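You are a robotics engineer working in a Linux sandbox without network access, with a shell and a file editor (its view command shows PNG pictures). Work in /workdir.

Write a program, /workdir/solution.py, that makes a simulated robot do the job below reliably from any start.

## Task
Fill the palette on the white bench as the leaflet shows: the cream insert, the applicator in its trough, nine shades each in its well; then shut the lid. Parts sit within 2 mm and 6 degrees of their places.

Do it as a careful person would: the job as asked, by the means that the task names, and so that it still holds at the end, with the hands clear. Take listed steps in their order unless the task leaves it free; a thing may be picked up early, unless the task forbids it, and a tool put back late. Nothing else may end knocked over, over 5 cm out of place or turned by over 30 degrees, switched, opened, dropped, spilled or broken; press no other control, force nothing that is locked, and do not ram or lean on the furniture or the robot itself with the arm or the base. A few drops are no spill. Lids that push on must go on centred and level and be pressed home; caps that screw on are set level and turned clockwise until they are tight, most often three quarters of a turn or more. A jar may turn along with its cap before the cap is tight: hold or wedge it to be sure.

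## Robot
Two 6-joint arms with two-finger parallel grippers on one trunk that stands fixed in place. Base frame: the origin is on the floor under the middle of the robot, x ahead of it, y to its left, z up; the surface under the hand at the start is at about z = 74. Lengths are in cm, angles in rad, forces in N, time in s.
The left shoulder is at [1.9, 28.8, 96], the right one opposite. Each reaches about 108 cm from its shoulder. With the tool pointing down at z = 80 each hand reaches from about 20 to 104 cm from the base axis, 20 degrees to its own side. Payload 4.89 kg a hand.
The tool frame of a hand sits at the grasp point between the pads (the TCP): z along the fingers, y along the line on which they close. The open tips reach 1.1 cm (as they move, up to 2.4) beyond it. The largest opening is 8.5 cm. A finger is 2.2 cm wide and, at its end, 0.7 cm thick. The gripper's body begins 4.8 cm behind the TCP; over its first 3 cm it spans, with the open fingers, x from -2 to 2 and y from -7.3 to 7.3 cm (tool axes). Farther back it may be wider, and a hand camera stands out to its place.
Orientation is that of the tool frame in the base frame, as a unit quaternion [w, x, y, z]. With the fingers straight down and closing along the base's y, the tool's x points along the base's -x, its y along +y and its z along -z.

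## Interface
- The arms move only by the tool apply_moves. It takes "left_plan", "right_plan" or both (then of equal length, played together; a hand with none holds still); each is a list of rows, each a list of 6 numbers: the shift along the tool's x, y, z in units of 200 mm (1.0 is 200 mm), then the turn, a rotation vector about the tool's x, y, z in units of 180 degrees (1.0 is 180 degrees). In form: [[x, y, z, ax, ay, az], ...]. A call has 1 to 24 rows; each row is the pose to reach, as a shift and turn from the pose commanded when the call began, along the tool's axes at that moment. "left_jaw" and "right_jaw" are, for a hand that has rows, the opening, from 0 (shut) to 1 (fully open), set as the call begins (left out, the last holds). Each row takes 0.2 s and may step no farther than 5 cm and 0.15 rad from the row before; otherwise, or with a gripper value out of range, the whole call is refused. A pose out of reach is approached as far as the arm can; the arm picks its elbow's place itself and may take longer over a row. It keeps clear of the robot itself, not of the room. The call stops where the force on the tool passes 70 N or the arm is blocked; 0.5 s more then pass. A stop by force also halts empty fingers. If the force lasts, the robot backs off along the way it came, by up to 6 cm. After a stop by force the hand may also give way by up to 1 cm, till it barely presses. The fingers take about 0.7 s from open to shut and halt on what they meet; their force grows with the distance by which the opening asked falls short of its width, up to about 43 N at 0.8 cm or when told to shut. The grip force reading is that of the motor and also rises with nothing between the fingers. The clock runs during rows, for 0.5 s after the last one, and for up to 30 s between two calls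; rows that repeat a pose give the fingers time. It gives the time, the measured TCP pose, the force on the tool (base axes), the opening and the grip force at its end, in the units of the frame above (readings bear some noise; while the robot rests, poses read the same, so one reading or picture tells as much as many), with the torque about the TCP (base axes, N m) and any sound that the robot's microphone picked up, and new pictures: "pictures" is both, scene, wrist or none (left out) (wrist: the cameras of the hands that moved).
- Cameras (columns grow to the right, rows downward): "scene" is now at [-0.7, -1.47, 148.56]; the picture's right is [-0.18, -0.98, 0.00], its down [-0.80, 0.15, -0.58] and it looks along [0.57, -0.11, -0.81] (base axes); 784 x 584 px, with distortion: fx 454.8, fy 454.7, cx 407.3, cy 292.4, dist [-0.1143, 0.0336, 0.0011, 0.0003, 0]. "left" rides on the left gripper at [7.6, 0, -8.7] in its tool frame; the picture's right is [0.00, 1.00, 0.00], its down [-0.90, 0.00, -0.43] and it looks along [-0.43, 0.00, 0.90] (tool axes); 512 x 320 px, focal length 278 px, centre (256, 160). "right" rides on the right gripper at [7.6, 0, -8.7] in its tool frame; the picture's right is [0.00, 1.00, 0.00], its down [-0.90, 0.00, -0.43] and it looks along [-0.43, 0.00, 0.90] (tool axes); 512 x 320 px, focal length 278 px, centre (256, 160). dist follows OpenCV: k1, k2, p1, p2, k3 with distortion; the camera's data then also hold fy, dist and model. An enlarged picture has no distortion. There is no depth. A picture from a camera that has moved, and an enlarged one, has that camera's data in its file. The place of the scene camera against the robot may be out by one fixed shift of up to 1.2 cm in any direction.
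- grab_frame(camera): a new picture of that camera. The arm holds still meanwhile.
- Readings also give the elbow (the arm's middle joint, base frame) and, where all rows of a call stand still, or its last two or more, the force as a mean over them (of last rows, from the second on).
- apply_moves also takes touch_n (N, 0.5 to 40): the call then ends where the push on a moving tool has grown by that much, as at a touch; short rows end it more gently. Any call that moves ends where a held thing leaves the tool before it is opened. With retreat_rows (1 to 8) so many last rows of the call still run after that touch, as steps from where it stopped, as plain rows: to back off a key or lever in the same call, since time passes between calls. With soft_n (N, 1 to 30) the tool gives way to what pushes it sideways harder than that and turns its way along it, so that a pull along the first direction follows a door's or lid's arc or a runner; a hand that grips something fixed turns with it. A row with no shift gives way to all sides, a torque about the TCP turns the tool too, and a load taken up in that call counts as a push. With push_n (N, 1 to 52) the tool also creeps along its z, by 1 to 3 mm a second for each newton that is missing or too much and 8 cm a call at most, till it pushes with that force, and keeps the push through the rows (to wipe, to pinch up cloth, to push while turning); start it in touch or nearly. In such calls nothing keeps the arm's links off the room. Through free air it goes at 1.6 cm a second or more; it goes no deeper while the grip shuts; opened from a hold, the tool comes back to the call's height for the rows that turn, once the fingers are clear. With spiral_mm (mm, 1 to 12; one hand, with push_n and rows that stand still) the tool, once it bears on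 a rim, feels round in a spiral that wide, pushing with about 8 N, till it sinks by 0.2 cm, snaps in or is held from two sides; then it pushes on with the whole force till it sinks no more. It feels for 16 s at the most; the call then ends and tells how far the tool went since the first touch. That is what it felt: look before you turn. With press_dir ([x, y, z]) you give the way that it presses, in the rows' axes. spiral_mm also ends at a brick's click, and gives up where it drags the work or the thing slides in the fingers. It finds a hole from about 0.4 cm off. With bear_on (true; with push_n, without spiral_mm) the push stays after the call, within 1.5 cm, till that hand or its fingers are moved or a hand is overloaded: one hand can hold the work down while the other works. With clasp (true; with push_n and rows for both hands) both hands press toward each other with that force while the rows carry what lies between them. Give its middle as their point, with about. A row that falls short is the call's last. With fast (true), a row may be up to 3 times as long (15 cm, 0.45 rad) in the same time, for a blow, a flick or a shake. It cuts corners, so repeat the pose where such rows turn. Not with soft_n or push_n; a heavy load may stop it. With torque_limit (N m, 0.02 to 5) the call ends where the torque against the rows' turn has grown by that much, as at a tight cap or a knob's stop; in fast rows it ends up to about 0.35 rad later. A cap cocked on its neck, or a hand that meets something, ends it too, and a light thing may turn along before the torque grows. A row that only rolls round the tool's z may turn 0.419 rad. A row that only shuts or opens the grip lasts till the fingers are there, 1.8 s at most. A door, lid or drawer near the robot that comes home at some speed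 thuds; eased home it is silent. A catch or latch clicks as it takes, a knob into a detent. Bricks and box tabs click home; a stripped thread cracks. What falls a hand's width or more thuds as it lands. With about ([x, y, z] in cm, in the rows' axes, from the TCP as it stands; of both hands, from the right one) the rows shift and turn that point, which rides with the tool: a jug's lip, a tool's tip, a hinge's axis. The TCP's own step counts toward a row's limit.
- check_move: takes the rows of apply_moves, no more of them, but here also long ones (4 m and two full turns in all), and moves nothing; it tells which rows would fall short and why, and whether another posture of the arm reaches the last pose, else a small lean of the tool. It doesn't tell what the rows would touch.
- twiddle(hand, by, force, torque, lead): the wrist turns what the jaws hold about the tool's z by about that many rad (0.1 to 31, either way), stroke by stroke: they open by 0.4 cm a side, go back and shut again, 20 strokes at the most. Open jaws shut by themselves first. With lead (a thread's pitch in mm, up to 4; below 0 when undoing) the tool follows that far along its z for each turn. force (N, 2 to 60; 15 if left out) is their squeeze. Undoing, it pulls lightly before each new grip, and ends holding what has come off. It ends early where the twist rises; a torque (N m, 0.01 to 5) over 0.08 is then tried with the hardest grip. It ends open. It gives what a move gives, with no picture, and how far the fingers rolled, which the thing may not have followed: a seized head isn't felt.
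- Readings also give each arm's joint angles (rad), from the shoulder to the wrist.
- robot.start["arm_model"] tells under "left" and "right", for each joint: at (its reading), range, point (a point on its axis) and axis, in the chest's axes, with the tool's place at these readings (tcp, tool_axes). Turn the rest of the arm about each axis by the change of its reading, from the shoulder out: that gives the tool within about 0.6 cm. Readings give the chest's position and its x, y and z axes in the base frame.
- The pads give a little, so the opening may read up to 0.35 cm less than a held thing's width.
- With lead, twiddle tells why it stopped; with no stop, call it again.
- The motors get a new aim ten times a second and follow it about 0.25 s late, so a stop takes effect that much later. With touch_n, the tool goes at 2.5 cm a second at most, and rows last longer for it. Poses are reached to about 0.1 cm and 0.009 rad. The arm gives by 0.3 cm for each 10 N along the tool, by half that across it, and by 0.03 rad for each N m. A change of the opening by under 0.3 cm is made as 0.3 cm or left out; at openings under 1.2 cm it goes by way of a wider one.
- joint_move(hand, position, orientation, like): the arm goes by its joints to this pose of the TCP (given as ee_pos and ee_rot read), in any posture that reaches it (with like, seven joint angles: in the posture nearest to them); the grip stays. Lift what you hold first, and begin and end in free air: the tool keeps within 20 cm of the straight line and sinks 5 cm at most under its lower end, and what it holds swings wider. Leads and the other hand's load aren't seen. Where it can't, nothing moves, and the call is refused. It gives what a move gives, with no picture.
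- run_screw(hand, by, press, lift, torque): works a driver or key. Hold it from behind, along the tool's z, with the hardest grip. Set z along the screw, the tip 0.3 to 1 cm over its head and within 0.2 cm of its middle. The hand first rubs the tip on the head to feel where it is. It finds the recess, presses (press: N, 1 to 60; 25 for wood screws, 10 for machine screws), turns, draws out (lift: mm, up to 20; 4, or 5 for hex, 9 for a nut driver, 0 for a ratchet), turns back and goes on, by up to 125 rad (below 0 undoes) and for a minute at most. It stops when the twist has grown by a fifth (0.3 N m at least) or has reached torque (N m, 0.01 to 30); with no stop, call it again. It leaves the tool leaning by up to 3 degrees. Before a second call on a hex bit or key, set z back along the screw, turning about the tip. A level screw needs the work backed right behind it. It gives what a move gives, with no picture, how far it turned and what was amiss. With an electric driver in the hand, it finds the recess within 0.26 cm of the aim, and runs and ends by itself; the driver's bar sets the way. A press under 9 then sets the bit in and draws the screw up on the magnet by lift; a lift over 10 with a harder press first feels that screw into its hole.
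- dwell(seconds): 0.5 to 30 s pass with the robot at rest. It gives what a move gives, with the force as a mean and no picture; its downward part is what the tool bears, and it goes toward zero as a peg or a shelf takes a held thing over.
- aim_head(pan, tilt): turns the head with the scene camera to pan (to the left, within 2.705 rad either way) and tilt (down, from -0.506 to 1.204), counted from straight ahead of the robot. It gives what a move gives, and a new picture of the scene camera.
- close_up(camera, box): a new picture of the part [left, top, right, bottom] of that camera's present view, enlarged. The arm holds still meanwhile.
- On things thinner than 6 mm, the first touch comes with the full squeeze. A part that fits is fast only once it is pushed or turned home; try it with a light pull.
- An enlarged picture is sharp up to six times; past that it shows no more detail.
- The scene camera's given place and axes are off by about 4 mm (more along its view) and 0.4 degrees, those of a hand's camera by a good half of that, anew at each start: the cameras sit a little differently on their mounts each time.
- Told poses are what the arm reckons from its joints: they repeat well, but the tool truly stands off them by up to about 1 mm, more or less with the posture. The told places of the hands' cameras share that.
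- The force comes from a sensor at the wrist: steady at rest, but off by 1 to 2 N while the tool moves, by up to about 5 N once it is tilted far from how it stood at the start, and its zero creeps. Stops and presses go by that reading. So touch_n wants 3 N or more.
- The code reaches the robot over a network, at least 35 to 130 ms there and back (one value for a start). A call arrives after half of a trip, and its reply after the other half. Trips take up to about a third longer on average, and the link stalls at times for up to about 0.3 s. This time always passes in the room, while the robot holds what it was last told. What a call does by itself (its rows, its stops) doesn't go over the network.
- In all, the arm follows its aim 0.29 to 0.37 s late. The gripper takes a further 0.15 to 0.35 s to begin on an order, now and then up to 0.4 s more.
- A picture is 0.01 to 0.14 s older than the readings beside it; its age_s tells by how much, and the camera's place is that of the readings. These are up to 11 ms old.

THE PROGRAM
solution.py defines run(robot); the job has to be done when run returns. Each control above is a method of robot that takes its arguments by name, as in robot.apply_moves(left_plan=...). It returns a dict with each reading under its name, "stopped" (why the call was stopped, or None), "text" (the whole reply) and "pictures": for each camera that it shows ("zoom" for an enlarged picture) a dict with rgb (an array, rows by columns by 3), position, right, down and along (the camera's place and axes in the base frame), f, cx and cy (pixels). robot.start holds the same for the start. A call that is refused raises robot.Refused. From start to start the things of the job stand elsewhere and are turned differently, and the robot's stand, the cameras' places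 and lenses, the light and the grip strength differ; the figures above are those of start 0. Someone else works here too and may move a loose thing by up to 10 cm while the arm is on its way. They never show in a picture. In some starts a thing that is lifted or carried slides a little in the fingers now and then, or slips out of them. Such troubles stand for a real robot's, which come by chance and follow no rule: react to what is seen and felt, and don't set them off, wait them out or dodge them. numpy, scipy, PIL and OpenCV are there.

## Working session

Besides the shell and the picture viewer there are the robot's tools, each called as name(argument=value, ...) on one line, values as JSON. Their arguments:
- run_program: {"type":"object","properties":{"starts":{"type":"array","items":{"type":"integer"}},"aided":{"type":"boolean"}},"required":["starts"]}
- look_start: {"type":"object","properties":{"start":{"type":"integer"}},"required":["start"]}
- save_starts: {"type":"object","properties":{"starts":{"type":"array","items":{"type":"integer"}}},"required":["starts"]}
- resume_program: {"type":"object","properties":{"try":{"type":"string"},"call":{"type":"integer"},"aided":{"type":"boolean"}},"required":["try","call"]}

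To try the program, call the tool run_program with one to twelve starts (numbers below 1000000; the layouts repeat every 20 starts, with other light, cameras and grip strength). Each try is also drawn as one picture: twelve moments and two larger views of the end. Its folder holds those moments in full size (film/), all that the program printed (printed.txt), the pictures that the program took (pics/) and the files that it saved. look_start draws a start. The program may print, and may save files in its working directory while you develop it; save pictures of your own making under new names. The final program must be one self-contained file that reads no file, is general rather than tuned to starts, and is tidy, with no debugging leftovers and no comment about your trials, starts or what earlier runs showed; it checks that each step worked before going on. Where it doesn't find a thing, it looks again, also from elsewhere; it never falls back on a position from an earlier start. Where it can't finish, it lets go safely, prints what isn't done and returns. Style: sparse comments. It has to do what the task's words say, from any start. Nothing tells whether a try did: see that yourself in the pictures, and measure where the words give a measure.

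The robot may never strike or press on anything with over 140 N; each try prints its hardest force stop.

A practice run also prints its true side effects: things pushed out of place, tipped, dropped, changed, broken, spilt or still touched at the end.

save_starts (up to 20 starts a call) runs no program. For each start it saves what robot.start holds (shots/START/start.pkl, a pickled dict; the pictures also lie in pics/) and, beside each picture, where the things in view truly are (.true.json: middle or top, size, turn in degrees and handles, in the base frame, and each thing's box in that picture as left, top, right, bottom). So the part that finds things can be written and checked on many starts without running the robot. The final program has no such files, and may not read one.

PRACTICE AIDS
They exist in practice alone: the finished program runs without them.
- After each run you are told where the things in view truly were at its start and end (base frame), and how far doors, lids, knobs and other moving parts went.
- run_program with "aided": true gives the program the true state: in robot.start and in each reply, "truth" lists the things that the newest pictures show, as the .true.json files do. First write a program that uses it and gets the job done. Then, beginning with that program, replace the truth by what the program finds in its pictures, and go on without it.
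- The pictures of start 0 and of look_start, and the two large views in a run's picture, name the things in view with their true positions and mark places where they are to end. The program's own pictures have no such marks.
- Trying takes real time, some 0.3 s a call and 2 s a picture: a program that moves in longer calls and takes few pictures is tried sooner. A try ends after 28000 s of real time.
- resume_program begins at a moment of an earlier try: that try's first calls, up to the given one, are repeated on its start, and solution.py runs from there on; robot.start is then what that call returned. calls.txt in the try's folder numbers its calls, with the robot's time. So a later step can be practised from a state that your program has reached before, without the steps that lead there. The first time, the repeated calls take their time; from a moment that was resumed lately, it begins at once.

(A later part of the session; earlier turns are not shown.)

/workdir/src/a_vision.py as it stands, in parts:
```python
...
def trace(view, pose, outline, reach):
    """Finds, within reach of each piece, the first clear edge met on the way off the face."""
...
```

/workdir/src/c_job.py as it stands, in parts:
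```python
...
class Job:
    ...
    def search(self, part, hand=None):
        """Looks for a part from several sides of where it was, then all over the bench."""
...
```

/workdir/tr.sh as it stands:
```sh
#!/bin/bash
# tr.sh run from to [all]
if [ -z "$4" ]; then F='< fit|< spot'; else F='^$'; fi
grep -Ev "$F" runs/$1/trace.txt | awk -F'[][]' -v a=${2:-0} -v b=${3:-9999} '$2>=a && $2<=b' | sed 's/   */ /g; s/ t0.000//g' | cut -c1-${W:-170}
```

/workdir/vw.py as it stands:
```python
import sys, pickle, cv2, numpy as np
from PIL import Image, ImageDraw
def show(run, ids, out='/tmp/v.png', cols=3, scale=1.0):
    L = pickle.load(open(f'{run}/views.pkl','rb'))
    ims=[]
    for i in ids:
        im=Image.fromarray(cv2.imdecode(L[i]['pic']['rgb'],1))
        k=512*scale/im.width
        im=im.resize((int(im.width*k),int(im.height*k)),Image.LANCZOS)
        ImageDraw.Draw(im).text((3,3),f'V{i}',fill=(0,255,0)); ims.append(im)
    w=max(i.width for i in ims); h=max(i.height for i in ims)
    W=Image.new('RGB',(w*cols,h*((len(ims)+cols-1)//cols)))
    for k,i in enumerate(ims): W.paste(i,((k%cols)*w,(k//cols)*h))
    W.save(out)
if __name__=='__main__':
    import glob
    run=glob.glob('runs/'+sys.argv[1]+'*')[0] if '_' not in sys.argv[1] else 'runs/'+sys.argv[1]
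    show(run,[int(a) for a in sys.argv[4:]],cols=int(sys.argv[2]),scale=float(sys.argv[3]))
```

```bash
cd /workdir && ./tr.sh 016_start14 20 175 all | grep -E 'calibrate|palette|find_place|is_seated|check|jaw|TRUE|touch' | cut -c1-60,100-400 | head -70;  python3 vw.py 016_start14 3 1.0 134 135 136 137 138 139
```

```text
[23] < spot palette V12 [ 37.857 -11.429 75.2 ] 12 -> (0.94 
[23] < measure_palette right -> V12
[26] < touch_front right 0.00 -> None
[30] < spot palette V13 [ 38.355 -11.574 75.2 ] 12 -> (0.43 
[32] < spot palette V14 [45.212 -6.431 75.2 ] 12 -> (0.60 <4
[32] < measure_palette right -> V14
[35] < touch_front right 0.00 -> 75.20
[45] < spot palette V15 [45.818 -6.33 75.204] 2 -> (0.45 <45
[45] < spot palette V16 [45.818 -6.33 75.204] 2 -> (0.69 <45
[45] < spot palette V17 [45.818 -6.33 75.204] 2 -> (0.77 <45
[45] < spot palette V18 [45.818 -6.33 75.204] 2 -> (0.69 <45
[45] < calibrate ((V15 <45.53 -6.04 75.20 y180.0>) (V16 <45.33 75.20 y180.0>) (V18 <45.82 -5.76 75.20 y180.0>)) <45.82 -6.33 75.20 
[54] jaw 3.65 -> 4.04 18.60 lift 0.90 <51.61 -39.59 77.20 y8
[60] TRUE held insert [-0.04 0.017 -1.6 ] tilt 0 est <0.01 0
[61] < find_place right V22 insert -> <46.02 -7.36 75.02 y-1
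[73] TRUE held insert [ 0.03 0.016 -1.65 ] tilt 0 est <-0.01
[74] < find_place right V25 insert -> <46.00 -7.36 75.02 y-1
[79] TRUE held insert [-0.01 -0.053 -1.64 ] tilt 0 est <-0.0
[80] < find_place right V27 insert -> <45.99 -7.37 75.02 y-1
[82] jaw 4.23 -> 4.24 0.10 lift 0.10 <46.02 -7.47 77.01 y0.5
[83] jaw 4.73 -> 4.76 0.00 lift 0.10 <46.02 -7.47 77.01 y0.5
[87] < find_place right V28 insert -> <45.99 -7.41 75.03 y-1
[89] < find_place right V29 insert -> <45.97 -7.37 75.02 y-1
[91] < find_place right V30 insert -> <46.01 -7.38 75.03 y-1
[91] < check right insert (V28 V29 V30) -> <45.99 -7.35 75.0
[91] < is_seated right insert <45.99 -7.35 75.07 y-179.3> ->
[94] < spot palette V31 [45.968 -6.333 75.2 ] 12 -> (0.95 <4
[94] < measure_palette left -> V31
[97] < touch_front left 0.00 -> 75.17
[107] < spot palette V32 [46.237 -6.344 75.174] 2 -> (0.70 <
[107] < spot palette V33 [46.237 -6.344 75.174] 2 -> (0.76 <
[107] < spot palette V34 [46.237 -6.344 75.174] 2 -> (0.83 <
[107] < spot palette V35 [46.237 -6.344 75.174] 2 -> (0.86 <
[107] < calibrate ((V32 <46.24 -6.06 75.17 y180.0>) (V33 <45.34 75.17 y180.0>) (V35 <45.95 -6.63 75.17 y180.0>)) <46.24 -6.34 75.17
[116] jaw 0.30 -> 0.68 31.70 lift 0.00 <54.59 17.69 77.45 y8
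[119] TRUE held applicator [ 0.016 -0.127 -1.74 ] tilt 90 es
[120] < find_place left V39 applicator -> <45.87 -0.67 74.67
[132] TRUE held applicator [ 0.047 -0.01 -1.76 ] tilt 90 est
[133] < find_place left V42 applicator -> <45.87 -0.68 74.67
[141] TRUE held applicator [-0.002 -0.08 -1.83 ] tilt 90 est
[142] < find_place left V44 applicator -> <45.86 -0.68 74.67
[143] jaw 0.85 -> 0.80 0.10 lift 0.10 <45.89 -0.62 77.62 y0.
[144] jaw 1.35 -> 1.40 0.10 lift -0.20 <45.89 -0.62 77.62 y0
[148] < find_place left V45 applicator -> <45.88 -0.63 74.67
[150] < find_place left V46 applicator -> <45.87 -0.64 74.67
[152] < find_place left V47 applicator -> <45.88 -0.63 74.67
[152] < check left applicator (V45 V46 V47) -> <45.90 -0.59 
[152] < is_seated left applicator <45.90 -0.59 74.71 y-179.6
[160] jaw 2.20 -> 2.56 18.90 lift 0.40 <38.99 24.70 77.33 y-
[163] TRUE held ivory [-0.01 -0.027 -1.665] tilt 0 est <-0.0
[163] < find_place left V50 ivory -> <49.40 -10.79 75.05 y-1
[169] TRUE held ivory [ 0.059 -0.068 -1.715] tilt 0 est <0.0
[169] < find_place left V52 ivory -> <49.40 -10.79 75.04 y-1
```

View /tmp/v.png

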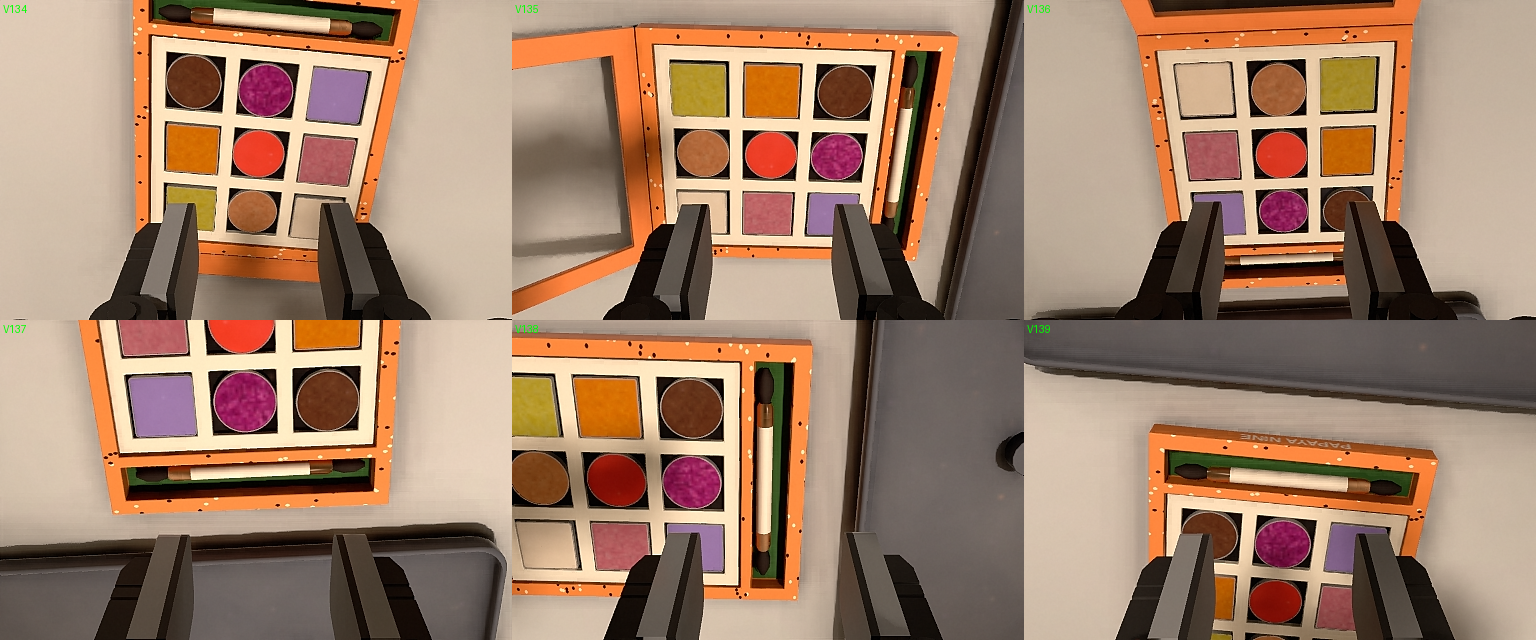

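```bash
cd /workdir && ./tr.sh 016_start14 169 222 all | grep -v spot | cut -c1-230; ./tr.sh 016_start14 549 560 | grep -E 'find_place'; sed -n '555,562p' runs/016_start14/calls.txt | cut -c1-400
```

```text
[169] < fit (V52) <49.42 -10.79 75.88 y0.5 t0.014> (0.06 0.06 0.01 0.00 0.01 0.02) 0.20 -> (<49.48 -10.78 75.88 y0.8 t0.039> 0.88)
[169] < in_hand left V52 ivory <-0.02 -0.05 -1.71 y-0.4 t0.013> -> <0.04 -0.05 -1.71 y-0.1 t0.039>
[169] TRUE held ivory [ 0.059 -0.068 -1.715] tilt 0 est <0.04 -0.05 -1.71 y-0.1 t0.039>
[169] < fit (V52) <45.96 -7.40 74.99 y-179.5> (0.15 0.15 0.01 0.00 0.00 0.01) -> (<45.97 -7.42 74.99 y-179.6> 1.00)
[169] < find_place left V52 ivory -> <49.40 -10.79 75.04 y-179.6>
[176] settle 7 [ 0.024 -0.006 -0.024 0.002 -0. 0. ]
[177] < fit (V53) <49.37 -10.79 75.96 y0.4 t0.039> (0.06 0.06 0.01 0.00 0.01 0.02) 0.20 -> (<49.32 -10.79 75.96 y0.0 t0.058> 0.81)
[177] < in_hand left V53 ivory <0.04 -0.05 -1.71 y-0.1 t0.039> -> <-0.01 -0.05 -1.71 y-0.4 t0.058>
[177] TRUE held ivory [ 0.07 -0.057 -1.695] tilt 0 est <-0.01 -0.05 -1.71 y-0.4 t0.058>
[177] < fit (V53) <45.96 -7.40 74.99 y-179.5> (0.15 0.15 0.01 0.00 0.00 0.01) -> (<45.96 -7.42 74.99 y-179.7> 1.00)
[177] < find_place left V53 ivory -> <49.38 -10.80 75.04 y-179.7>
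[184] settle 7 [ 0.039 -0.013 0.046 0.002 -0. -0.003]
[185] < fit (V54) <49.33 -10.79 75.89 y0.5 t0.058> (0.06 0.06 0.01 0.00 0.01 0.02) 0.20 -> (<49.31 -10.74 75.89 y0.4 t0.065> 0.75)
[185] < in_hand left V54 ivory <-0.01 -0.05 -1.71 y-0.4 t0.058> -> <-0.03 -0.05 -1.71 y-0.5 t0.065>
[185] TRUE held ivory [ 0.059 -0.058 -1.725] tilt 0 est <-0.03 -0.05 -1.71 y-0.5 t0.065>
[185] < fit (V54) <45.96 -7.40 74.99 y-179.5> (0.15 0.15 0.01 0.00 0.00 0.01) -> (<45.97 -7.42 74.99 y-179.6> 1.00)
[185] < find_place left V54 ivory -> <49.40 -10.80 75.04 y-179.6>
[186] jaw 2.75 -> 2.76 0.10 lift 0.00 <49.35 -10.82 77.58 y0.9 t0.002>
[187] jaw 3.25 -> 3.28 0.00 lift -0.30 <49.35 -10.82 77.59 y0.9 t0.002>
[187] < put_in left ivory <-0.02 -0.06 -1.71 y-0.0 t0.004> -> None
[191] < fit (V55) <45.96 -7.40 74.99 y-179.5> (0.15 0.15 0.01 0.00 0.00 0.01) -> (<46.02 -7.77 75.00 y-178.8> 0.83)
[191] < find_place left V55 ivory -> None
[193] < fit (V56) <45.96 -7.40 74.99 y-179.5> (0.15 0.15 0.01 0.00 0.00 0.01) -> (<46.02 -7.56 75.00 y-178.9> 0.64)
[193] < find_place left V56 ivory -> None
[195] < fit (V57) <45.96 -7.40 74.99 y-179.5> (0.15 0.15 0.01 0.00 0.00 0.01) -> (<46.01 -7.10 75.00 y-178.8> 0.93)
[195] < find_place left V57 ivory -> <49.48 -10.42 75.05 y-178.8>
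[197] < fit (V58) <45.96 -6.07 75.17 y180.0> (0.30 0.30 0.03 0.00 0.00 0.05) 0.50 -> (<45.96 -6.04 75.16 y-178.8 t0.001> 1.00)
[197] < measure_palette left -> V58
[199] < fit (V59) <45.99 -7.09 74.99 y-178.8> (0.15 0.15 0.01 0.00 0.00 0.01) -> (<46.02 -7.05 75.00 y-178.7> 0.93)
[199] < find_place left V59 ivory -> <49.49 -10.37 75.05 y-178.7>
[201] < fit (V60) <45.99 -7.09 74.99 y-178.8> (0.15 0.15 0.01 0.00 0.00 0.01) -> (<46.02 -7.05 75.00 y-178.8> 0.93)
[201] < find_place left V60 ivory -> <49.49 -10.37 75.05 y-178.8>
[203] < fit (V61) <45.99 -7.09 74.99 y-178.8> (0.15 0.15 0.01 0.00 0.00 0.01) -> (<46.00 -7.06 75.00 y-178.8> 0.93)
[203] < find_place left V61 ivory -> <49.47 -10.39 75.05 y-178.8>
[203] < fit (V59 V60 V61) <49.45 -10.42 75.04 y-178.8> (0.20 0.20 0.30 0.10 0.10 0.05) 0.20 0.01 -> (<49.45 -10.33 75.01 y-178.1 t0.080> 0.50)
[203] < measure ivory (V59 V60 V61) (<49.45 -10.42 75.04 y-178.8>) (0.20 0.20 0.30 0.10 0.10 0.05) 0.20 0.01 -> (<49.45 -10.33 75.01 y-178.1 t0.080> 0.50)
[203] < fit (V59 V60 V61) <49.55 -10.82 75.24 y0.0> (0.30 0.30 0.60 0.20 0.20 0.10) 0.30 0.01 -> (<49.47 -10.89 75.22 y-1.3 t0.133> 0.83)
[203] < fit (V59 V60 V61) <49.55 -10.92 75.24 y0.0> (0.30 0.30 0.60 0.20 0.20 0.10) 0.30 0.01 -> (<49.47 -10.89 75.22 y-1.3 t0.133> 0.83)
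[203] < fit (V59 V60 V61) <49.65 -10.82 75.24 y0.0> (0.30 0.30 0.60 0.20 0.20 0.10) 0.30 0.01 -> (<49.47 -10.89 75.22 y-1.3 t0.133> 0.81)
[203] < measure ivory (V59 V60 V61) (<49.55 -10.82 75.24 y0.0> <49.55 -10.92 75.24 y0.0> <49.65 -10.82 75.24 y0.0>) (0.30 0.30 0.60 0.20 0.20 0.10) 0.30 0.01 -> (<49.47 -
[203] < check left ivory (V59 V60 V61) -> <49.47 -10.89 75.22 y-1.3 t0.133>
[203] < is_seated left ivory <49.47 -10.89 75.22 y-1.3 t0.133> -> False
[203] > shove_home left ivory <49.47 -10.89 75.22 y-1.3 t0.133> <49.45 -10.42 75.04 y-178.8>
[211] settle 6 [-0.005 -0.003 0.013 -0.006 0. -0.001]
[212] < feel_to left <49.47 -10.84 77.53 y1.2 t0.004> 0.10 -> False
[219] < creep_to left <49.45 -10.01 77.53 y1.2> -> None
[549] < find_place right V136 insert -> <46.05 -6.99 75.02 y178.5>
[551] < find_place right V137 applicator -> <46.25 -0.22 74.71 y178.5>
[553] < find_place right V138 applicator -> <46.24 -0.16 74.70 y178.5 t0.001>
[555] < find_place right V139 applicator -> <46.27 -0.17 74.70 y178.6>
555 961.1 s close_up
556 965.5 s apply_moves
557 970.6 s apply_moves
558 974.3 s apply_moves
559 976.4 s apply_moves
560 978.1 s apply_moves
561 979.4 s apply_moves
562 983.3 s apply_moves
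```

```bash
cd /workdir && ./tr.sh 016_start11 40 128 all | grep -E 'calibrate|palette|find_place|is_seated|check|jaw|route|touch|feel' | grep -v spot | sed 's/calibrate.*)) /calibrate /' | cut -c1-200; ls runs/016_start11 runs/016_start11/film | head -40
```

```text
[44] < find_place right V16 insert -> <67.12 -16.02 74.95 y142.9>
[48] < feel_to right <67.17 -16.21 77.43 y-36.9 t0.004> 0.15 -> False
[54] < find_place right V19 insert -> <67.15 -16.03 74.95 y142.9>
[55] < feel_to right <67.19 -16.22 76.86 y-37.0 t0.001> 0.10 -> True
[56] jaw 4.23 -> 4.23 0.10 lift 0.10 <67.15 -16.24 76.96 y-36.8 t0.003>
[57] jaw 4.73 -> 4.76 0.10 lift 0.30 <67.15 -16.24 76.96 y-36.8 t0.003>
[61] < find_place right V20 insert -> <67.15 -16.04 74.95 y143.0>
[63] < find_place right V21 insert -> <67.11 -16.06 74.96 y142.9>
[65] < find_place right V22 insert -> <67.15 -16.12 74.96 y142.9 t0.001>
[65] < check right insert (V20 V21 V22) -> <67.13 -16.05 75.05 y143.1 t0.001>
[65] < is_seated right insert <67.13 -16.05 75.05 y143.1 t0.001> -> True
[68] < measure_palette left -> V23
[71] < feel_to left <71.31 -10.77 76.69 y52.6> 0.10 -> True
[71] < touch_front left 0.00 -> 75.15
[81] < calibrate <67.82 -15.33 7
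[89] < feel_to left <68.07 17.28 77.43 y82.0> -> False
[90] jaw 0.30 -> 0.68 39.80 lift 0.30 <68.09 17.30 77.44 y82.1 t0.004>
[91] < route left <71.22 -10.69 78.95 y-37.3> arr -> (<71.22 -10.69 78.95 y-37.3>)
[94] < find_place left V31 applicator -> <71.19 -10.70 74.65 y142.6>
[98] < feel_to left <71.18 -10.68 77.63 y-36.8 t0.001> 0.15 -> False
[106] < find_place left V34 applicator -> <71.19 -10.66 74.65 y142.7>
[107] jaw 0.85 -> 0.80 0.10 lift 0.10 <71.21 -10.65 77.60 y-36.9 t0.004>
[108] jaw 1.35 -> 1.39 0.00 lift 0.00 <71.20 -10.65 77.60 y-36.9 t0.004>
[112] < find_place left V35 applicator -> <71.35 -10.44 74.65 y142.6>
[114] < find_place left V36 applicator -> <71.35 -10.43 74.64 y142.6 t0.001>
[116] < find_place left V37 applicator -> <71.38 -10.42 74.65 y142.5>
[116] < check left applicator (V35 V36 V37) -> <71.16 -10.70 74.69 y143.0>
[116] < is_seated left applicator <71.16 -10.70 74.69 y143.0> -> True
[123] < feel_to left <53.48 26.11 77.29 y-7.7> -> False
[124] jaw 2.20 -> 2.57 19.50 lift 0.50 <53.50 26.10 77.30 y-7.6 t0.008>
[125] < route left <67.77 -20.84 78.94 y-37.3> arr -> (<67.77 -20.84 78.94 y-37.3>)
[127] < find_place left V40 ivory -> <67.96 -20.63 75.02 y142.9>
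runs/016_start11:
calls.txt
film
film.png
pics
printed.txt
solution.py
trace.txt
views.pkl

runs/016_start11/film:
00_0s.png
01_29s.png
02_49s.png
03_77s.png
04_94s.png
05_120s.png
06_148s.png
07_188s.png
08_223s.png
09_279s.png
10_331s.png
11_406s.png
```

```bash
cd /workdir && sed -n '183,189p' runs/016_start14/calls.txt; cat > solution.py <<'E'
import numpy as np, cv2
def run(robot):
    n=[0]
    def look(tag):
        r=robot.grab_frame(camera='left')
        cv2.imwrite('step%d.png'%n[0], next(iter(r['pictures'].values()))['rgb'][...,::-1]); n[0]+=1
        print(tag,[(o['name'][:12],o['centre'],o.get('tilt')) for o in r['truth'] if 'ivory' in o['name'] or o['name']=='papaya palette' or 'insert' in o['name']])
    def jaw(w):
        r=robot.apply_moves(left_plan=[[0]*6]*3,left_jaw=w/8.5)
        print('jaw',w,r['left_ee_pos'],r['left_gripper_width'],r['left_contact_force'],r['stopped'],[l for l in r['text'].splitlines() if 'heard' in l])
    look('before'); jaw(2.75); look('a'); jaw(3.25); look('b')
    robot.apply_moves(left_plan=[[0,0,-0.006*k,0,0,0] for k in range(1,6)]); look('lifted')
E
```

```text
183 326.6 s apply_moves
184 328.3 s apply_moves
185 328.4 s close_up
186 329.8 s apply_moves
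187 331.5 s apply_moves
188 333.2 s apply_moves
189 334.6 s apply_moves
```

resume_program(try="016_start14", call=185, aided=true)

```text
start 14: the program ran to its end; ended at 334 s after 7 calls; force stops 0; side effects: none; picture: runs/017_start14/film.png
truly, at the start (base frame, cm): papaya palette middle [38.5, -11.6, 74.6], turned -160.0 degrees; nine well insert middle [51.6, -39.6, 75.4], turned -93.0 degrees; square ivory matte pan middle [39.0, 24.7, 75.5], turned -91.0 degrees; round peach metallic pan middle [42.2, -39.2, 75.5], turned -93.0 degrees; square lemon shimmer pan middle [36.5, -32.1, 75.5], turned -93.0 degrees; square pink metallic pan middle [44.8, 11.0, 75.5], turned -91.0 degrees; round coral red matte pan middle [38.9, 17.9, 75.5], turned -91.0 degrees; square marigold satin pan middle [35.9, -45.7, 75.5], turned -93.0 degrees; square lilac matte pan middle [45.0, 24.6, 75.5], turned -91.0 degrees; round berry glitter pan middle [42.5, -32.4, 75.5], turned -93.0 degrees; round cocoa satin pan middle [38.8, 11.1, 75.5], turned -91.0 degrees; sponge applicator middle [54.6, 17.6, 75.6], turned 179.0 degrees; leaflet middle [76.7, -17.0, 87.3], turned -83.0 degrees; papaya palette lid middle [42.9, -23.8, 79.7], turned to 140.0 degrees (shut 0.0, open 140.0); left eyeshadow tray middle [48.5, 17.7, 74.8], turned -91.0 degrees; square fern shimmer pan middle [44.9, 17.8, 75.5], turned -91.0 degrees
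truly, at the end (base frame, cm): papaya palette middle [46.0, -6.1, 74.6], turned -178.0 degrees; nine well insert middle [46.0, -7.1, 74.9], turned -179.0 degrees; square ivory matte pan middle [49.5, -10.9, 75.1], turned -91.0 degrees; round peach metallic pan middle [42.2, -39.2, 75.5], turned -93.0 degrees; square lemon shimmer pan middle [36.5, -32.1, 75.5], turned -93.0 degrees; square pink metallic pan middle [44.9, 11.0, 75.5], turned -91.0 degrees; round coral red matte pan middle [39.0, 17.9, 75.5], turned -91.0 degrees; square marigold satin pan middle [35.9, -45.7, 75.5], turned -93.0 degrees; round berry glitter pan middle [42.5, -32.4, 75.5], turned -93.0 degrees; round cocoa satin pan middle [38.9, 11.1, 75.5], turned -91.0 degrees; sponge applicator middle [45.9, -0.5, 74.7], turned 91.0 degrees; papaya palette lid middle [46.4, -19.0, 79.7], turned to 140.0 degrees (shut 0.0, open 140.0); leaflet middle [76.7, -17.0, 87.3], turned -83.0 degrees; left eyeshadow tray middle [48.6, 17.7, 74.8], turned -91.0 degrees; right eyeshadow tray middle [45.8, -39.4, 74.6], turned -93.0 degrees; square fern shimmer pan middle [45.0, 17.8, 75.5], turned -91.0 degrees
truly, parts that move: papaya palette lid turns from 0 (shut) to 140 (open) degrees: 140 at the start, 140 to 140 on the way, 140 at the end
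before [('papaya palet', [46.0, -6.4, 74.6], 0), ('nine well in', [46.0, -7.5, 74.9], 0), ('square ivory', [49.4, -10.8, 75.7], 0)]
jaw 2.75 [49.35, -10.84, 77.59] 2.76 [0.0, 0.5, -0.2] None []
a [('papaya palet', [46.0, -6.1, 74.6], 0), ('nine well in', [46.0, -7.1, 74.9], 0), ('square ivory', [49.5, -10.9, 75.1], 8)]
jaw 3.25 [49.35, -10.84, 77.6] 3.28 [0.1, 0.7, -0.2] None []
b [('papaya palet', [46.0, -6.1, 74.6], 0), ('nine well in', [46.0, -7.1, 74.9], 0), ('square ivory', [49.5, -10.9, 75.1], 8)]
lifted [('papaya palet', [46.0, -6.1, 74.6], 0), ('nine well in', [46.0, -7.1, 74.9], 0), ('square ivory', [49.5, -10.9, 75.1], 8)]
```

```bash
cd /workdir && cat > solution.py <<'E'
import numpy as np, cv2
def run(robot):
    n=[0]
    def look(tag,box=None):
        r=robot.close_up(camera='left',box=[170,170,342,278])
        cv2.imwrite('step%d.png'%n[0], next(iter(r['pictures'].values()))['rgb'][...,::-1]); n[0]+=1
        print(tag,[(o['name'][:12],o['centre'],o.get('tilt')) for o in r['truth'] if 'ivory' in o['name'] or o['name']=='papaya palette'])
    def jaw(w,rows=3):
        r=robot.apply_moves(left_plan=[[0]*6]*rows,left_jaw=w/8.5)
        print('jaw',w,r['left_ee_pos'],r['left_gripper_width'],r['left_contact_force'],r['stopped'],[l for l in r['text'].splitlines() if 'heard' in l])
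    look('before')
    r=robot.apply_moves(left_plan=[[0,0,-0.004*k,0,0,0] for k in range(1,4)]); print(r['left_ee_pos']); look('raised')
    jaw(2.75); look('a')
E
```

```text
(no output)
```

resume_program(try="016_start14", call=185, aided=true)

```text
start 14: the program ran to its end; ended at 331 s after 5 calls; force stops 0; side effects: none; picture: runs/018_start14/film.png
truly, at the start (base frame, cm): papaya palette middle [38.5, -11.6, 74.6], turned -160.0 degrees; nine well insert middle [51.6, -39.6, 75.4], turned -93.0 degrees; square ivory matte pan middle [39.0, 24.7, 75.5], turned -91.0 degrees; round peach metallic pan middle [42.2, -39.2, 75.5], turned -93.0 degrees; square lemon shimmer pan middle [36.5, -32.1, 75.5], turned -93.0 degrees; square pink metallic pan middle [44.8, 11.0, 75.5], turned -91.0 degrees; round coral red matte pan middle [38.9, 17.9, 75.5], turned -91.0 degrees; square marigold satin pan middle [35.9, -45.7, 75.5], turned -93.0 degrees; square lilac matte pan middle [45.0, 24.6, 75.5], turned -91.0 degrees; round berry glitter pan middle [42.5, -32.4, 75.5], turned -93.0 degrees; round cocoa satin pan middle [38.8, 11.1, 75.5], turned -91.0 degrees; sponge applicator middle [54.6, 17.6, 75.6], turned 179.0 degrees; leaflet middle [76.7, -17.0, 87.3], turned -83.0 degrees; papaya palette lid middle [42.9, -23.8, 79.7], turned to 140.0 degrees (shut 0.0, open 140.0); left eyeshadow tray middle [48.5, 17.7, 74.8], turned -91.0 degrees; square fern shimmer pan middle [44.9, 17.8, 75.5], turned -91.0 degrees
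truly, at the end (base frame, cm): papaya palette middle [46.0, -6.4, 74.6], turned -179.0 degrees; nine well insert middle [46.0, -7.5, 74.9], turned -179.0 degrees; square ivory matte pan middle [49.4, -11.1, 75.1], turned -90.0 degrees; round peach metallic pan middle [42.2, -39.2, 75.5], turned -93.0 degrees; square lemon shimmer pan middle [36.5, -32.1, 75.5], turned -93.0 degrees; square pink metallic pan middle [44.9, 11.0, 75.5], turned -91.0 degrees; round coral red matte pan middle [39.0, 17.9, 75.5], turned -91.0 degrees; square marigold satin pan middle [35.9, -45.7, 75.5], turned -93.0 degrees; round berry glitter pan middle [42.5, -32.4, 75.5], turned -93.0 degrees; round cocoa satin pan middle [38.9, 11.1, 75.5], turned -91.0 degrees; sponge applicator middle [45.9, -0.7, 74.7], turned 90.0 degrees; papaya palette lid middle [46.1, -19.4, 79.7], turned to 140.0 degrees (shut 0.0, open 140.0); leaflet middle [76.7, -17.0, 87.3], turned -83.0 degrees; left eyeshadow tray middle [48.6, 17.7, 74.8], turned -91.0 degrees; square fern shimmer pan middle [45.0, 17.8, 75.5], turned -91.0 degrees; right eyeshadow tray middle [45.8, -39.4, 74.6], turned -93.0 degrees
truly, parts that move: papaya palette lid turns from 0 (shut) to 140 (open) degrees: 140 at the start, 140 to 140 on the way, 140 at the end
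before [('papaya palet', [46.0, -6.4, 74.6], 0), ('square ivory', [49.4, -10.8, 75.7], 0)]
[49.33, -10.75, 77.82]
raised [('papaya palet', [46.0, -6.4, 74.6], 0), ('square ivory', [49.4, -10.8, 76.0], 0)]
jaw 2.75 [49.33, -10.73, 77.92] 2.76 [-0.1, 0.4, -0.5] None []
a [('papaya palet', [46.0, -6.4, 74.6], 0), ('square ivory', [49.4, -11.1, 75.1], 7)]
```

```bash
cd /workdir && python3 - <<'E'
import cv2,numpy as np
ims=[cv2.imread(f'runs/018_start14/step{i}.png') for i in range(3)]
cv2.imwrite('/tmp/v.png',np.hstack(ims))
E
sed -i "s/    r=robot.apply_moves(left_plan=\[\[0,0,-0.004.*//; s/    jaw(2.75); look('a')/    jaw(2.52); look('a'); jaw(2.85); look('b')/" solution.py; tail -4 solution.py
```

```text
        print('jaw',w,r['left_ee_pos'],r['left_gripper_width'],r['left_contact_force'],r['stopped'],[l for l in r['text'].splitlines() if 'heard' in l])
    look('before')

    jaw(2.52); look('a'); jaw(2.85); look('b')
```

View /tmp/v.png

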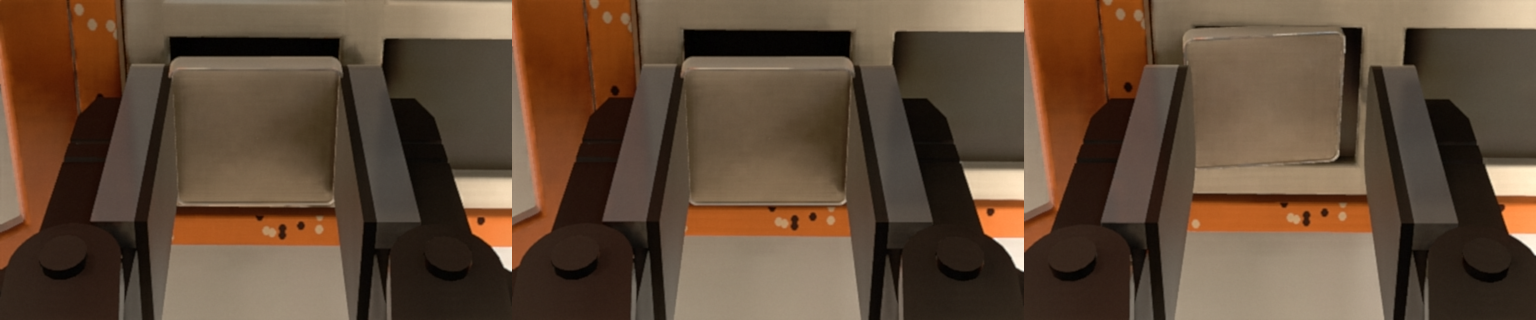

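resume_program(try="016_start14", call=185, aided=true)

```text
start 14: the program ran to its end; ended at 332 s after 5 calls; force stops 0; side effects: none; picture: runs/019_start14/film.png
truly, at the start (base frame, cm): papaya palette middle [38.5, -11.6, 74.6], turned -160.0 degrees; nine well insert middle [51.6, -39.6, 75.4], turned -93.0 degrees; square ivory matte pan middle [39.0, 24.7, 75.5], turned -91.0 degrees; round peach metallic pan middle [42.2, -39.2, 75.5], turned -93.0 degrees; square lemon shimmer pan middle [36.5, -32.1, 75.5], turned -93.0 degrees; square pink metallic pan middle [44.8, 11.0, 75.5], turned -91.0 degrees; round coral red matte pan middle [38.9, 17.9, 75.5], turned -91.0 degrees; square marigold satin pan middle [35.9, -45.7, 75.5], turned -93.0 degrees; square lilac matte pan middle [45.0, 24.6, 75.5], turned -91.0 degrees; round berry glitter pan middle [42.5, -32.4, 75.5], turned -93.0 degrees; round cocoa satin pan middle [38.8, 11.1, 75.5], turned -91.0 degrees; sponge applicator middle [54.6, 17.6, 75.6], turned 179.0 degrees; leaflet middle [76.7, -17.0, 87.3], turned -83.0 degrees; papaya palette lid middle [42.9, -23.8, 79.7], turned to 140.0 degrees (shut 0.0, open 140.0); left eyeshadow tray middle [48.5, 17.7, 74.8], turned -91.0 degrees; square fern shimmer pan middle [44.9, 17.8, 75.5], turned -91.0 degrees
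truly, at the end (base frame, cm): papaya palette middle [46.2, -6.6, 74.6], turned 179.0 degrees; nine well insert middle [46.1, -7.6, 74.9], turned 179.0 degrees; square ivory matte pan middle [49.4, -11.0, 74.9], turned -91.0 degrees; round peach metallic pan middle [42.2, -39.2, 75.5], turned -93.0 degrees; square lemon shimmer pan middle [36.5, -32.1, 75.5], turned -93.0 degrees; square pink metallic pan middle [44.9, 11.0, 75.5], turned -91.0 degrees; round coral red matte pan middle [39.0, 17.9, 75.5], turned -91.0 degrees; square marigold satin pan middle [35.9, -45.7, 75.5], turned -93.0 degrees; round berry glitter pan middle [42.5, -32.4, 75.5], turned -93.0 degrees; round cocoa satin pan middle [38.9, 11.1, 75.5], turned -91.0 degrees; sponge applicator middle [46.1, -0.8, 74.7], turned 90.0 degrees; papaya palette lid middle [46.0, -19.5, 79.7], turned to 140.0 degrees (shut 0.0, open 140.0); leaflet middle [76.7, -17.0, 87.3], turned -83.0 degrees; left eyeshadow tray middle [48.6, 17.7, 74.8], turned -91.0 degrees; right eyeshadow tray middle [45.8, -39.4, 74.6], turned -93.0 degrees; square fern shimmer pan middle [45.0, 17.8, 75.5], turned -91.0 degrees
truly, parts that move: papaya palette lid turns from 0 (shut) to 140 (open) degrees: 140 at the start, 140 to 140 on the way, 140 at the end
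before [('papaya palet', [46.0, -6.4, 74.6], 0), ('square ivory', [49.4, -10.8, 75.7], 0)]
jaw 2.52 [49.33, -10.84, 77.61] 2.48 [-0.2, 0.7, -0.2] None []
a [('papaya palet', [46.2, -6.6, 74.6], 0), ('square ivory', [49.4, -11.0, 74.9], 0)]
jaw 2.85 [49.33, -10.84, 77.61] 2.88 [0.0, 0.8, -0.5] None []
b [('papaya palet', [46.2, -6.6, 74.6], 0), ('square ivory', [49.4, -11.0, 74.9], 0)]
```

```bash
cd /workdir && cat > rel.py <<'E'
"""palette shift across each release: rel.py 015 016"""
import sys,glob,re,numpy as np,os
for run in sys.argv[1:]:
  for d in sorted(glob.glob('runs/'+run+'*')):
    if not os.path.exists(d+'/trace.txt'): continue
    last=None;out=[];post=None;jaw=None
    for l in open(d+'/trace.txt'):
        if m:=re.search(r'< find_place +(\w+) V\d+ (\w+) -> <(\S+) (\S+) \S+ y(\S+)',l):
            p=np.array([float(m[3]),float(m[4])])
            if post is None: last=(m[1],m[2],p)
            else: post.append(p)
        elif m:=re.search(r'jaw \S+ -> .* <(\S+) (\S+) (\S+) y(\S+)',l): jaw=np.radians(float(m[4])),float(m[3])
        elif '< put_in' in l: post=[]; yaw,z=jaw
        elif '< check' in l and post is not None:
            if post and last:
                dd=np.mean(post,0)-last[2]; c,s=np.cos(yaw),np.sin(yaw)
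                e=np.array([c*dd[0]+s*dd[1],-s*dd[0]+c*dd[1]])
                out.append('%s/%s %+.2f %+.2f%s'%(last[1][:4],last[0][0],*e,'*' if np.hypot(*e)>0.17 else ''))
            post=None
    print(d[5:],' | '.join(out))
E
python3 rel.py 013 014 015 016
```

```text
013_start0 inse/r +0.01 -0.02 | appl/l +0.01 -0.02 | ivor/l -0.03 -0.02
013_start1 inse/r +0.03 +0.02 | appl/l -0.01 +0.01 | ivor/l -0.03 +0.01 | peac/r -0.01 +0.06 | lemo/r +0.01 -0.01 | pink/l -0.05 +0.07 | cora/l -0.02 +0.05 | mari/r -0.02 +0.04 | lila/l -0.07 +0.04 | berr/r -0.00 +0.06 | coco/l -0.07 +0.10
013_start3 
014_start0 inse/r +0.06 -0.01 | appl/l +0.00 -0.06 | ivor/l -0.05 -0.13
014_start2 inse/r -0.02 -0.03 | appl/l +0.02 +0.02 | ivor/l +0.00 +0.05 | peac/r -0.06 +0.02 | lemo/r -0.06 +0.06 | pink/l -0.03 -0.01 | cora/l +0.01 +0.03 | mari/r -0.09 -0.01 | lila/l -0.04 +0.05 | berr/r -0.06 -0.00 | coco/l -0.01 +0.04
014_start3 inse/r -0.01 -0.04 | appl/l +0.06 +0.01 | ivor/l -0.02 +0.02 | peac/r -0.01 +0.01 | lemo/r +0.00 -0.04 | pink/l +0.02 -0.01 | cora/l +0.01 +0.03 | mari/r -0.00 -0.07 | lila/l -0.00 -0.01 | berr/r -0.02 -0.09 | coco/l +0.00 +0.03
014_start9 appl/l +0.03 -0.04 | ivor/l +0.06 +0.07 | peac/r -0.01 -0.06 | lemo/r -0.01 -0.04
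015_start0 inse/r +0.04 +0.01 | appl/l +0.01 -0.08 | ivor/l -0.03 -0.14 | peac/r +0.01 -0.02 | lemo/r +0.04 -0.01 | pink/l -0.06 -0.06 | cora/l -0.02 -0.08 | mari/r -0.00 -0.03 | lila/l -0.01 -0.01 | berr/r +0.02 +0.01 | coco/l -0.05 -0.07
015_start9 inse/r +0.06 -0.06 | appl/l +0.05 -0.06 | ivor/l +0.03 -0.01 | peac/r +0.05 -0.08 | lemo/r +0.04 -0.06 | pink/l +0.02 -0.03 | cora/l +0.05 -0.05 | mari/r +0.05 +0.00 | lila/l +0.08 -0.04 | berr/r +0.04 -0.04 | coco/l +0.03 -0.07
016_start11 inse/r +0.02 -0.04 | appl/l -0.00 +0.29* | ivor/l -0.07 -0.30*
016_start12 
016_start13 inse/r +0.04 -0.01 | appl/l +0.03 -0.07 | ivor/l +0.01 +0.02 | peac/r +0.03 -0.07 | lemo/r +0.02 -0.04 | pink/l -0.02 +0.03 | cora/l +0.01 -0.03 | mari/r +0.04 -0.06 | lila/l -0.03 -0.03 | berr/r +0.06 -0.04 | coco/l -0.02 -0.08
016_start14 inse/r -0.00 -0.02 | appl/l +0.02 +0.05 | ivor/l +0.09 +0.41* | peac/r -0.04 -0.02 | lemo/r -0.00 +0.04 | pink/l -0.00 +0.06 | cora/l +0.01 +0.04 | mari/r -0.02 +0.02 | lila/l -0.02 +0.03 | berr/r -0.04 +0.00 | coco/l +0.06 +0.10
016_start8 inse/r +0.04 -0.03 | appl/l +0.06 +0.03 | ivor/l -0.06 +0.05 | peac/r +0.04 -0.03 | lemo/r +0.03 -0.06 | pink/l -0.02 +0.06 | cora/l -0.02 +0.04 | mari/r +0.03 -0.03 | lila/l -0.02 +0.08 | berr/r +0.04 +0.05 | coco/l +0.01 +0.03
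```

```bash
cd /workdir && sed -i "s/    jaw(2.52); look('a'); jaw(2.85); look('b')/    jaw(2.92); look('a'); print(robot.apply_moves(left_plan=[[0]*6],left_jaw=3.05\/8.5)['text'][:1200])/" solution.py; tail -2 solution.py; sed -n '1,12p' runs/019_start14/calls.txt | tail -8; tail -6 runs/019_start14/calls.txt; tail -8 runs/017_start14/calls.txt
```

```text
    jaw(2.92); look('a'); print(robot.apply_moves(left_plan=[[0]*6],left_jaw=3.05/8.5)['text'][:1200])
5 6.3 s aim_head
6 6.5 s close_up
7 6.6 s close_up
8 6.8 s close_up
9 17.1 s apply_moves
10 17.1 s close_up
11 18.9 s apply_moves
12 19.0 s close_up
185 328.4 s close_up
186 328.5 s close_up
187 330.4 s apply_moves
188 330.5 s close_up
189 331.8 s apply_moves
190 331.9 s close_up
185 328.4 s close_up
186 328.5 s grab_frame
187 329.8 s apply_moves
188 329.9 s grab_frame
189 331.6 s apply_moves
190 331.7 s grab_frame
191 333.4 s apply_moves
192 333.5 s grab_frame
```

resume_program(try="016_start14", call=185, aided=true)

```text
start 14: the program ran to its end; ended at 331 s after 4 calls; force stops 0; side effects: none; picture: runs/020_start14/film.png
truly, at the start (base frame, cm): papaya palette middle [38.5, -11.6, 74.6], turned -160.0 degrees; nine well insert middle [51.6, -39.6, 75.4], turned -93.0 degrees; square ivory matte pan middle [39.0, 24.7, 75.5], turned -91.0 degrees; round peach metallic pan middle [42.2, -39.2, 75.5], turned -93.0 degrees; square lemon shimmer pan middle [36.5, -32.1, 75.5], turned -93.0 degrees; square pink metallic pan middle [44.8, 11.0, 75.5], turned -91.0 degrees; round coral red matte pan middle [38.9, 17.9, 75.5], turned -91.0 degrees; square marigold satin pan middle [35.9, -45.7, 75.5], turned -93.0 degrees; square lilac matte pan middle [45.0, 24.6, 75.5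], turned -91.0 degrees; round berry glitter pan middle [42.5, -32.4, 75.5], turned -93.0 degrees; round cocoa satin pan middle [38.8, 11.1, 75.5], turned -91.0 degrees; sponge applicator middle [54.6, 17.6, 75.6], turned 179.0 degrees; leaflet middle [76.7, -17.0, 87.3], turned -83.0 degrees; papaya palette lid middle [42.9, -23.8, 79.7], turned to 140.0 degrees (shut 0.0, open 140.0); left eyeshadow tray middle [48.5, 17.7, 74.8], turned -91.0 degrees; square fern shimmer pan middle [44.9, 17.8, 75.5], turned -91.0 degrees
truly, at the end (base frame, cm): papaya palette middle [46.0, -6.4, 74.6], turned -179.0 degrees; nine well insert middle [46.0, -7.5, 74.9], turned -179.0 degrees; square ivory matte pan middle [49.4, -11.0, 75.1], turned -89.0 degrees; round peach metallic pan middle [42.2, -39.2, 75.5], turned -93.0 degrees; square lemon shimmer pan middle [36.5, -32.1, 75.5], turned -93.0 degrees; square pink metallic pan middle [44.9, 11.0, 75.5], turned -91.0 degrees; round coral red matte pan middle [39.0, 17.9, 75.5], turned -91.0 degrees; square marigold satin pan middle [35.9, -45.7, 75.5], turned -93.0 degrees; round berry glitter pan middle [42.5, -32.4, 75.5], turned -93.0 degrees; round cocoa satin pan middle [38.9, 11.1, 75.5], turned -91.0 degrees; sponge applicator middle [45.9, -0.7, 74.7], turned 90.0 degrees; papaya palette lid middle [46.1, -19.4, 79.7], turned to 140.0 degrees (shut 0.0, open 140.0); leaflet middle [76.7, -17.0, 87.3], turned -83.0 degrees; left eyeshadow tray middle [48.6, 17.7, 74.8], turned -91.0 degrees; right eyeshadow tray middle [45.8, -39.4, 74.6], turned -93.0 degrees; square fern shimmer pan middle [45.0, 17.8, 75.5], turned -91.0 degrees
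truly, parts that move: papaya palette lid turns from 0 (shut) to 140 (open) degrees: 140 at the start, 140 to 140 on the way, 140 at the end
before [('papaya palet', [46.0, -6.4, 74.6], 0), ('square ivory', [49.4, -10.8, 75.7], 0)]
jaw 2.92 [49.33, -10.84, 77.61] 2.96 [-0.2, 1.0, -0.4] None []
a [('papaya palet', [46.0, -6.4, 74.6], 0), ('square ivory', [49.4, -11.0, 75.1], 7)]
clock: 331.0
left_ee_pos: [49.33, -10.84, 77.61]
left_ee_rot: [0.0, -0.008, 1.0, -0.001]
left_contact_force: [-0.1, 0.7, -0.5]
left_mean force: [-0.2, 0.81, -0.33]
left_wrist_torque: [-0.12, 0.02, -0.01]
left_gripper_width: 2.96
left_grip_force: 0.0
left_joint angles: [0.686, 0.716, 0.0, 1.59, 2.307, 1.571, 0.702]
left_elbow: [27.09, 23.81, 128.1]
right_ee_pos: [54.85, -45.07, 113.92]
right_ee_rot: [-0.001, 0.001, 1.0, 0.001]
right_contact_force: [0.5, 0.0, 0.4]
right_mean force: [0.49, 0.02, 0.37]
right_wrist_torque: [-0.01, 0.07, 0.0]
right_gripper_width: 4.76
right_grip_force: 0.0
right_joint angles: [-0.34, -0.049, 0.0, 1.628, 1.578, 1.571, -0.337]
right_elbow: [4.3, -40.6, 138.41]
left joints allow a turn about the tool's z of: [3.665, -2.269]
chest position: [-0.0, -0.01, 95.98]
chest axes: [[1.0, 0.0, 0.0], [0.0, 1.0, 0.0], [0.0, 0.0, 1.0]]
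head pan, tilt: [0.0, 0.918]
```

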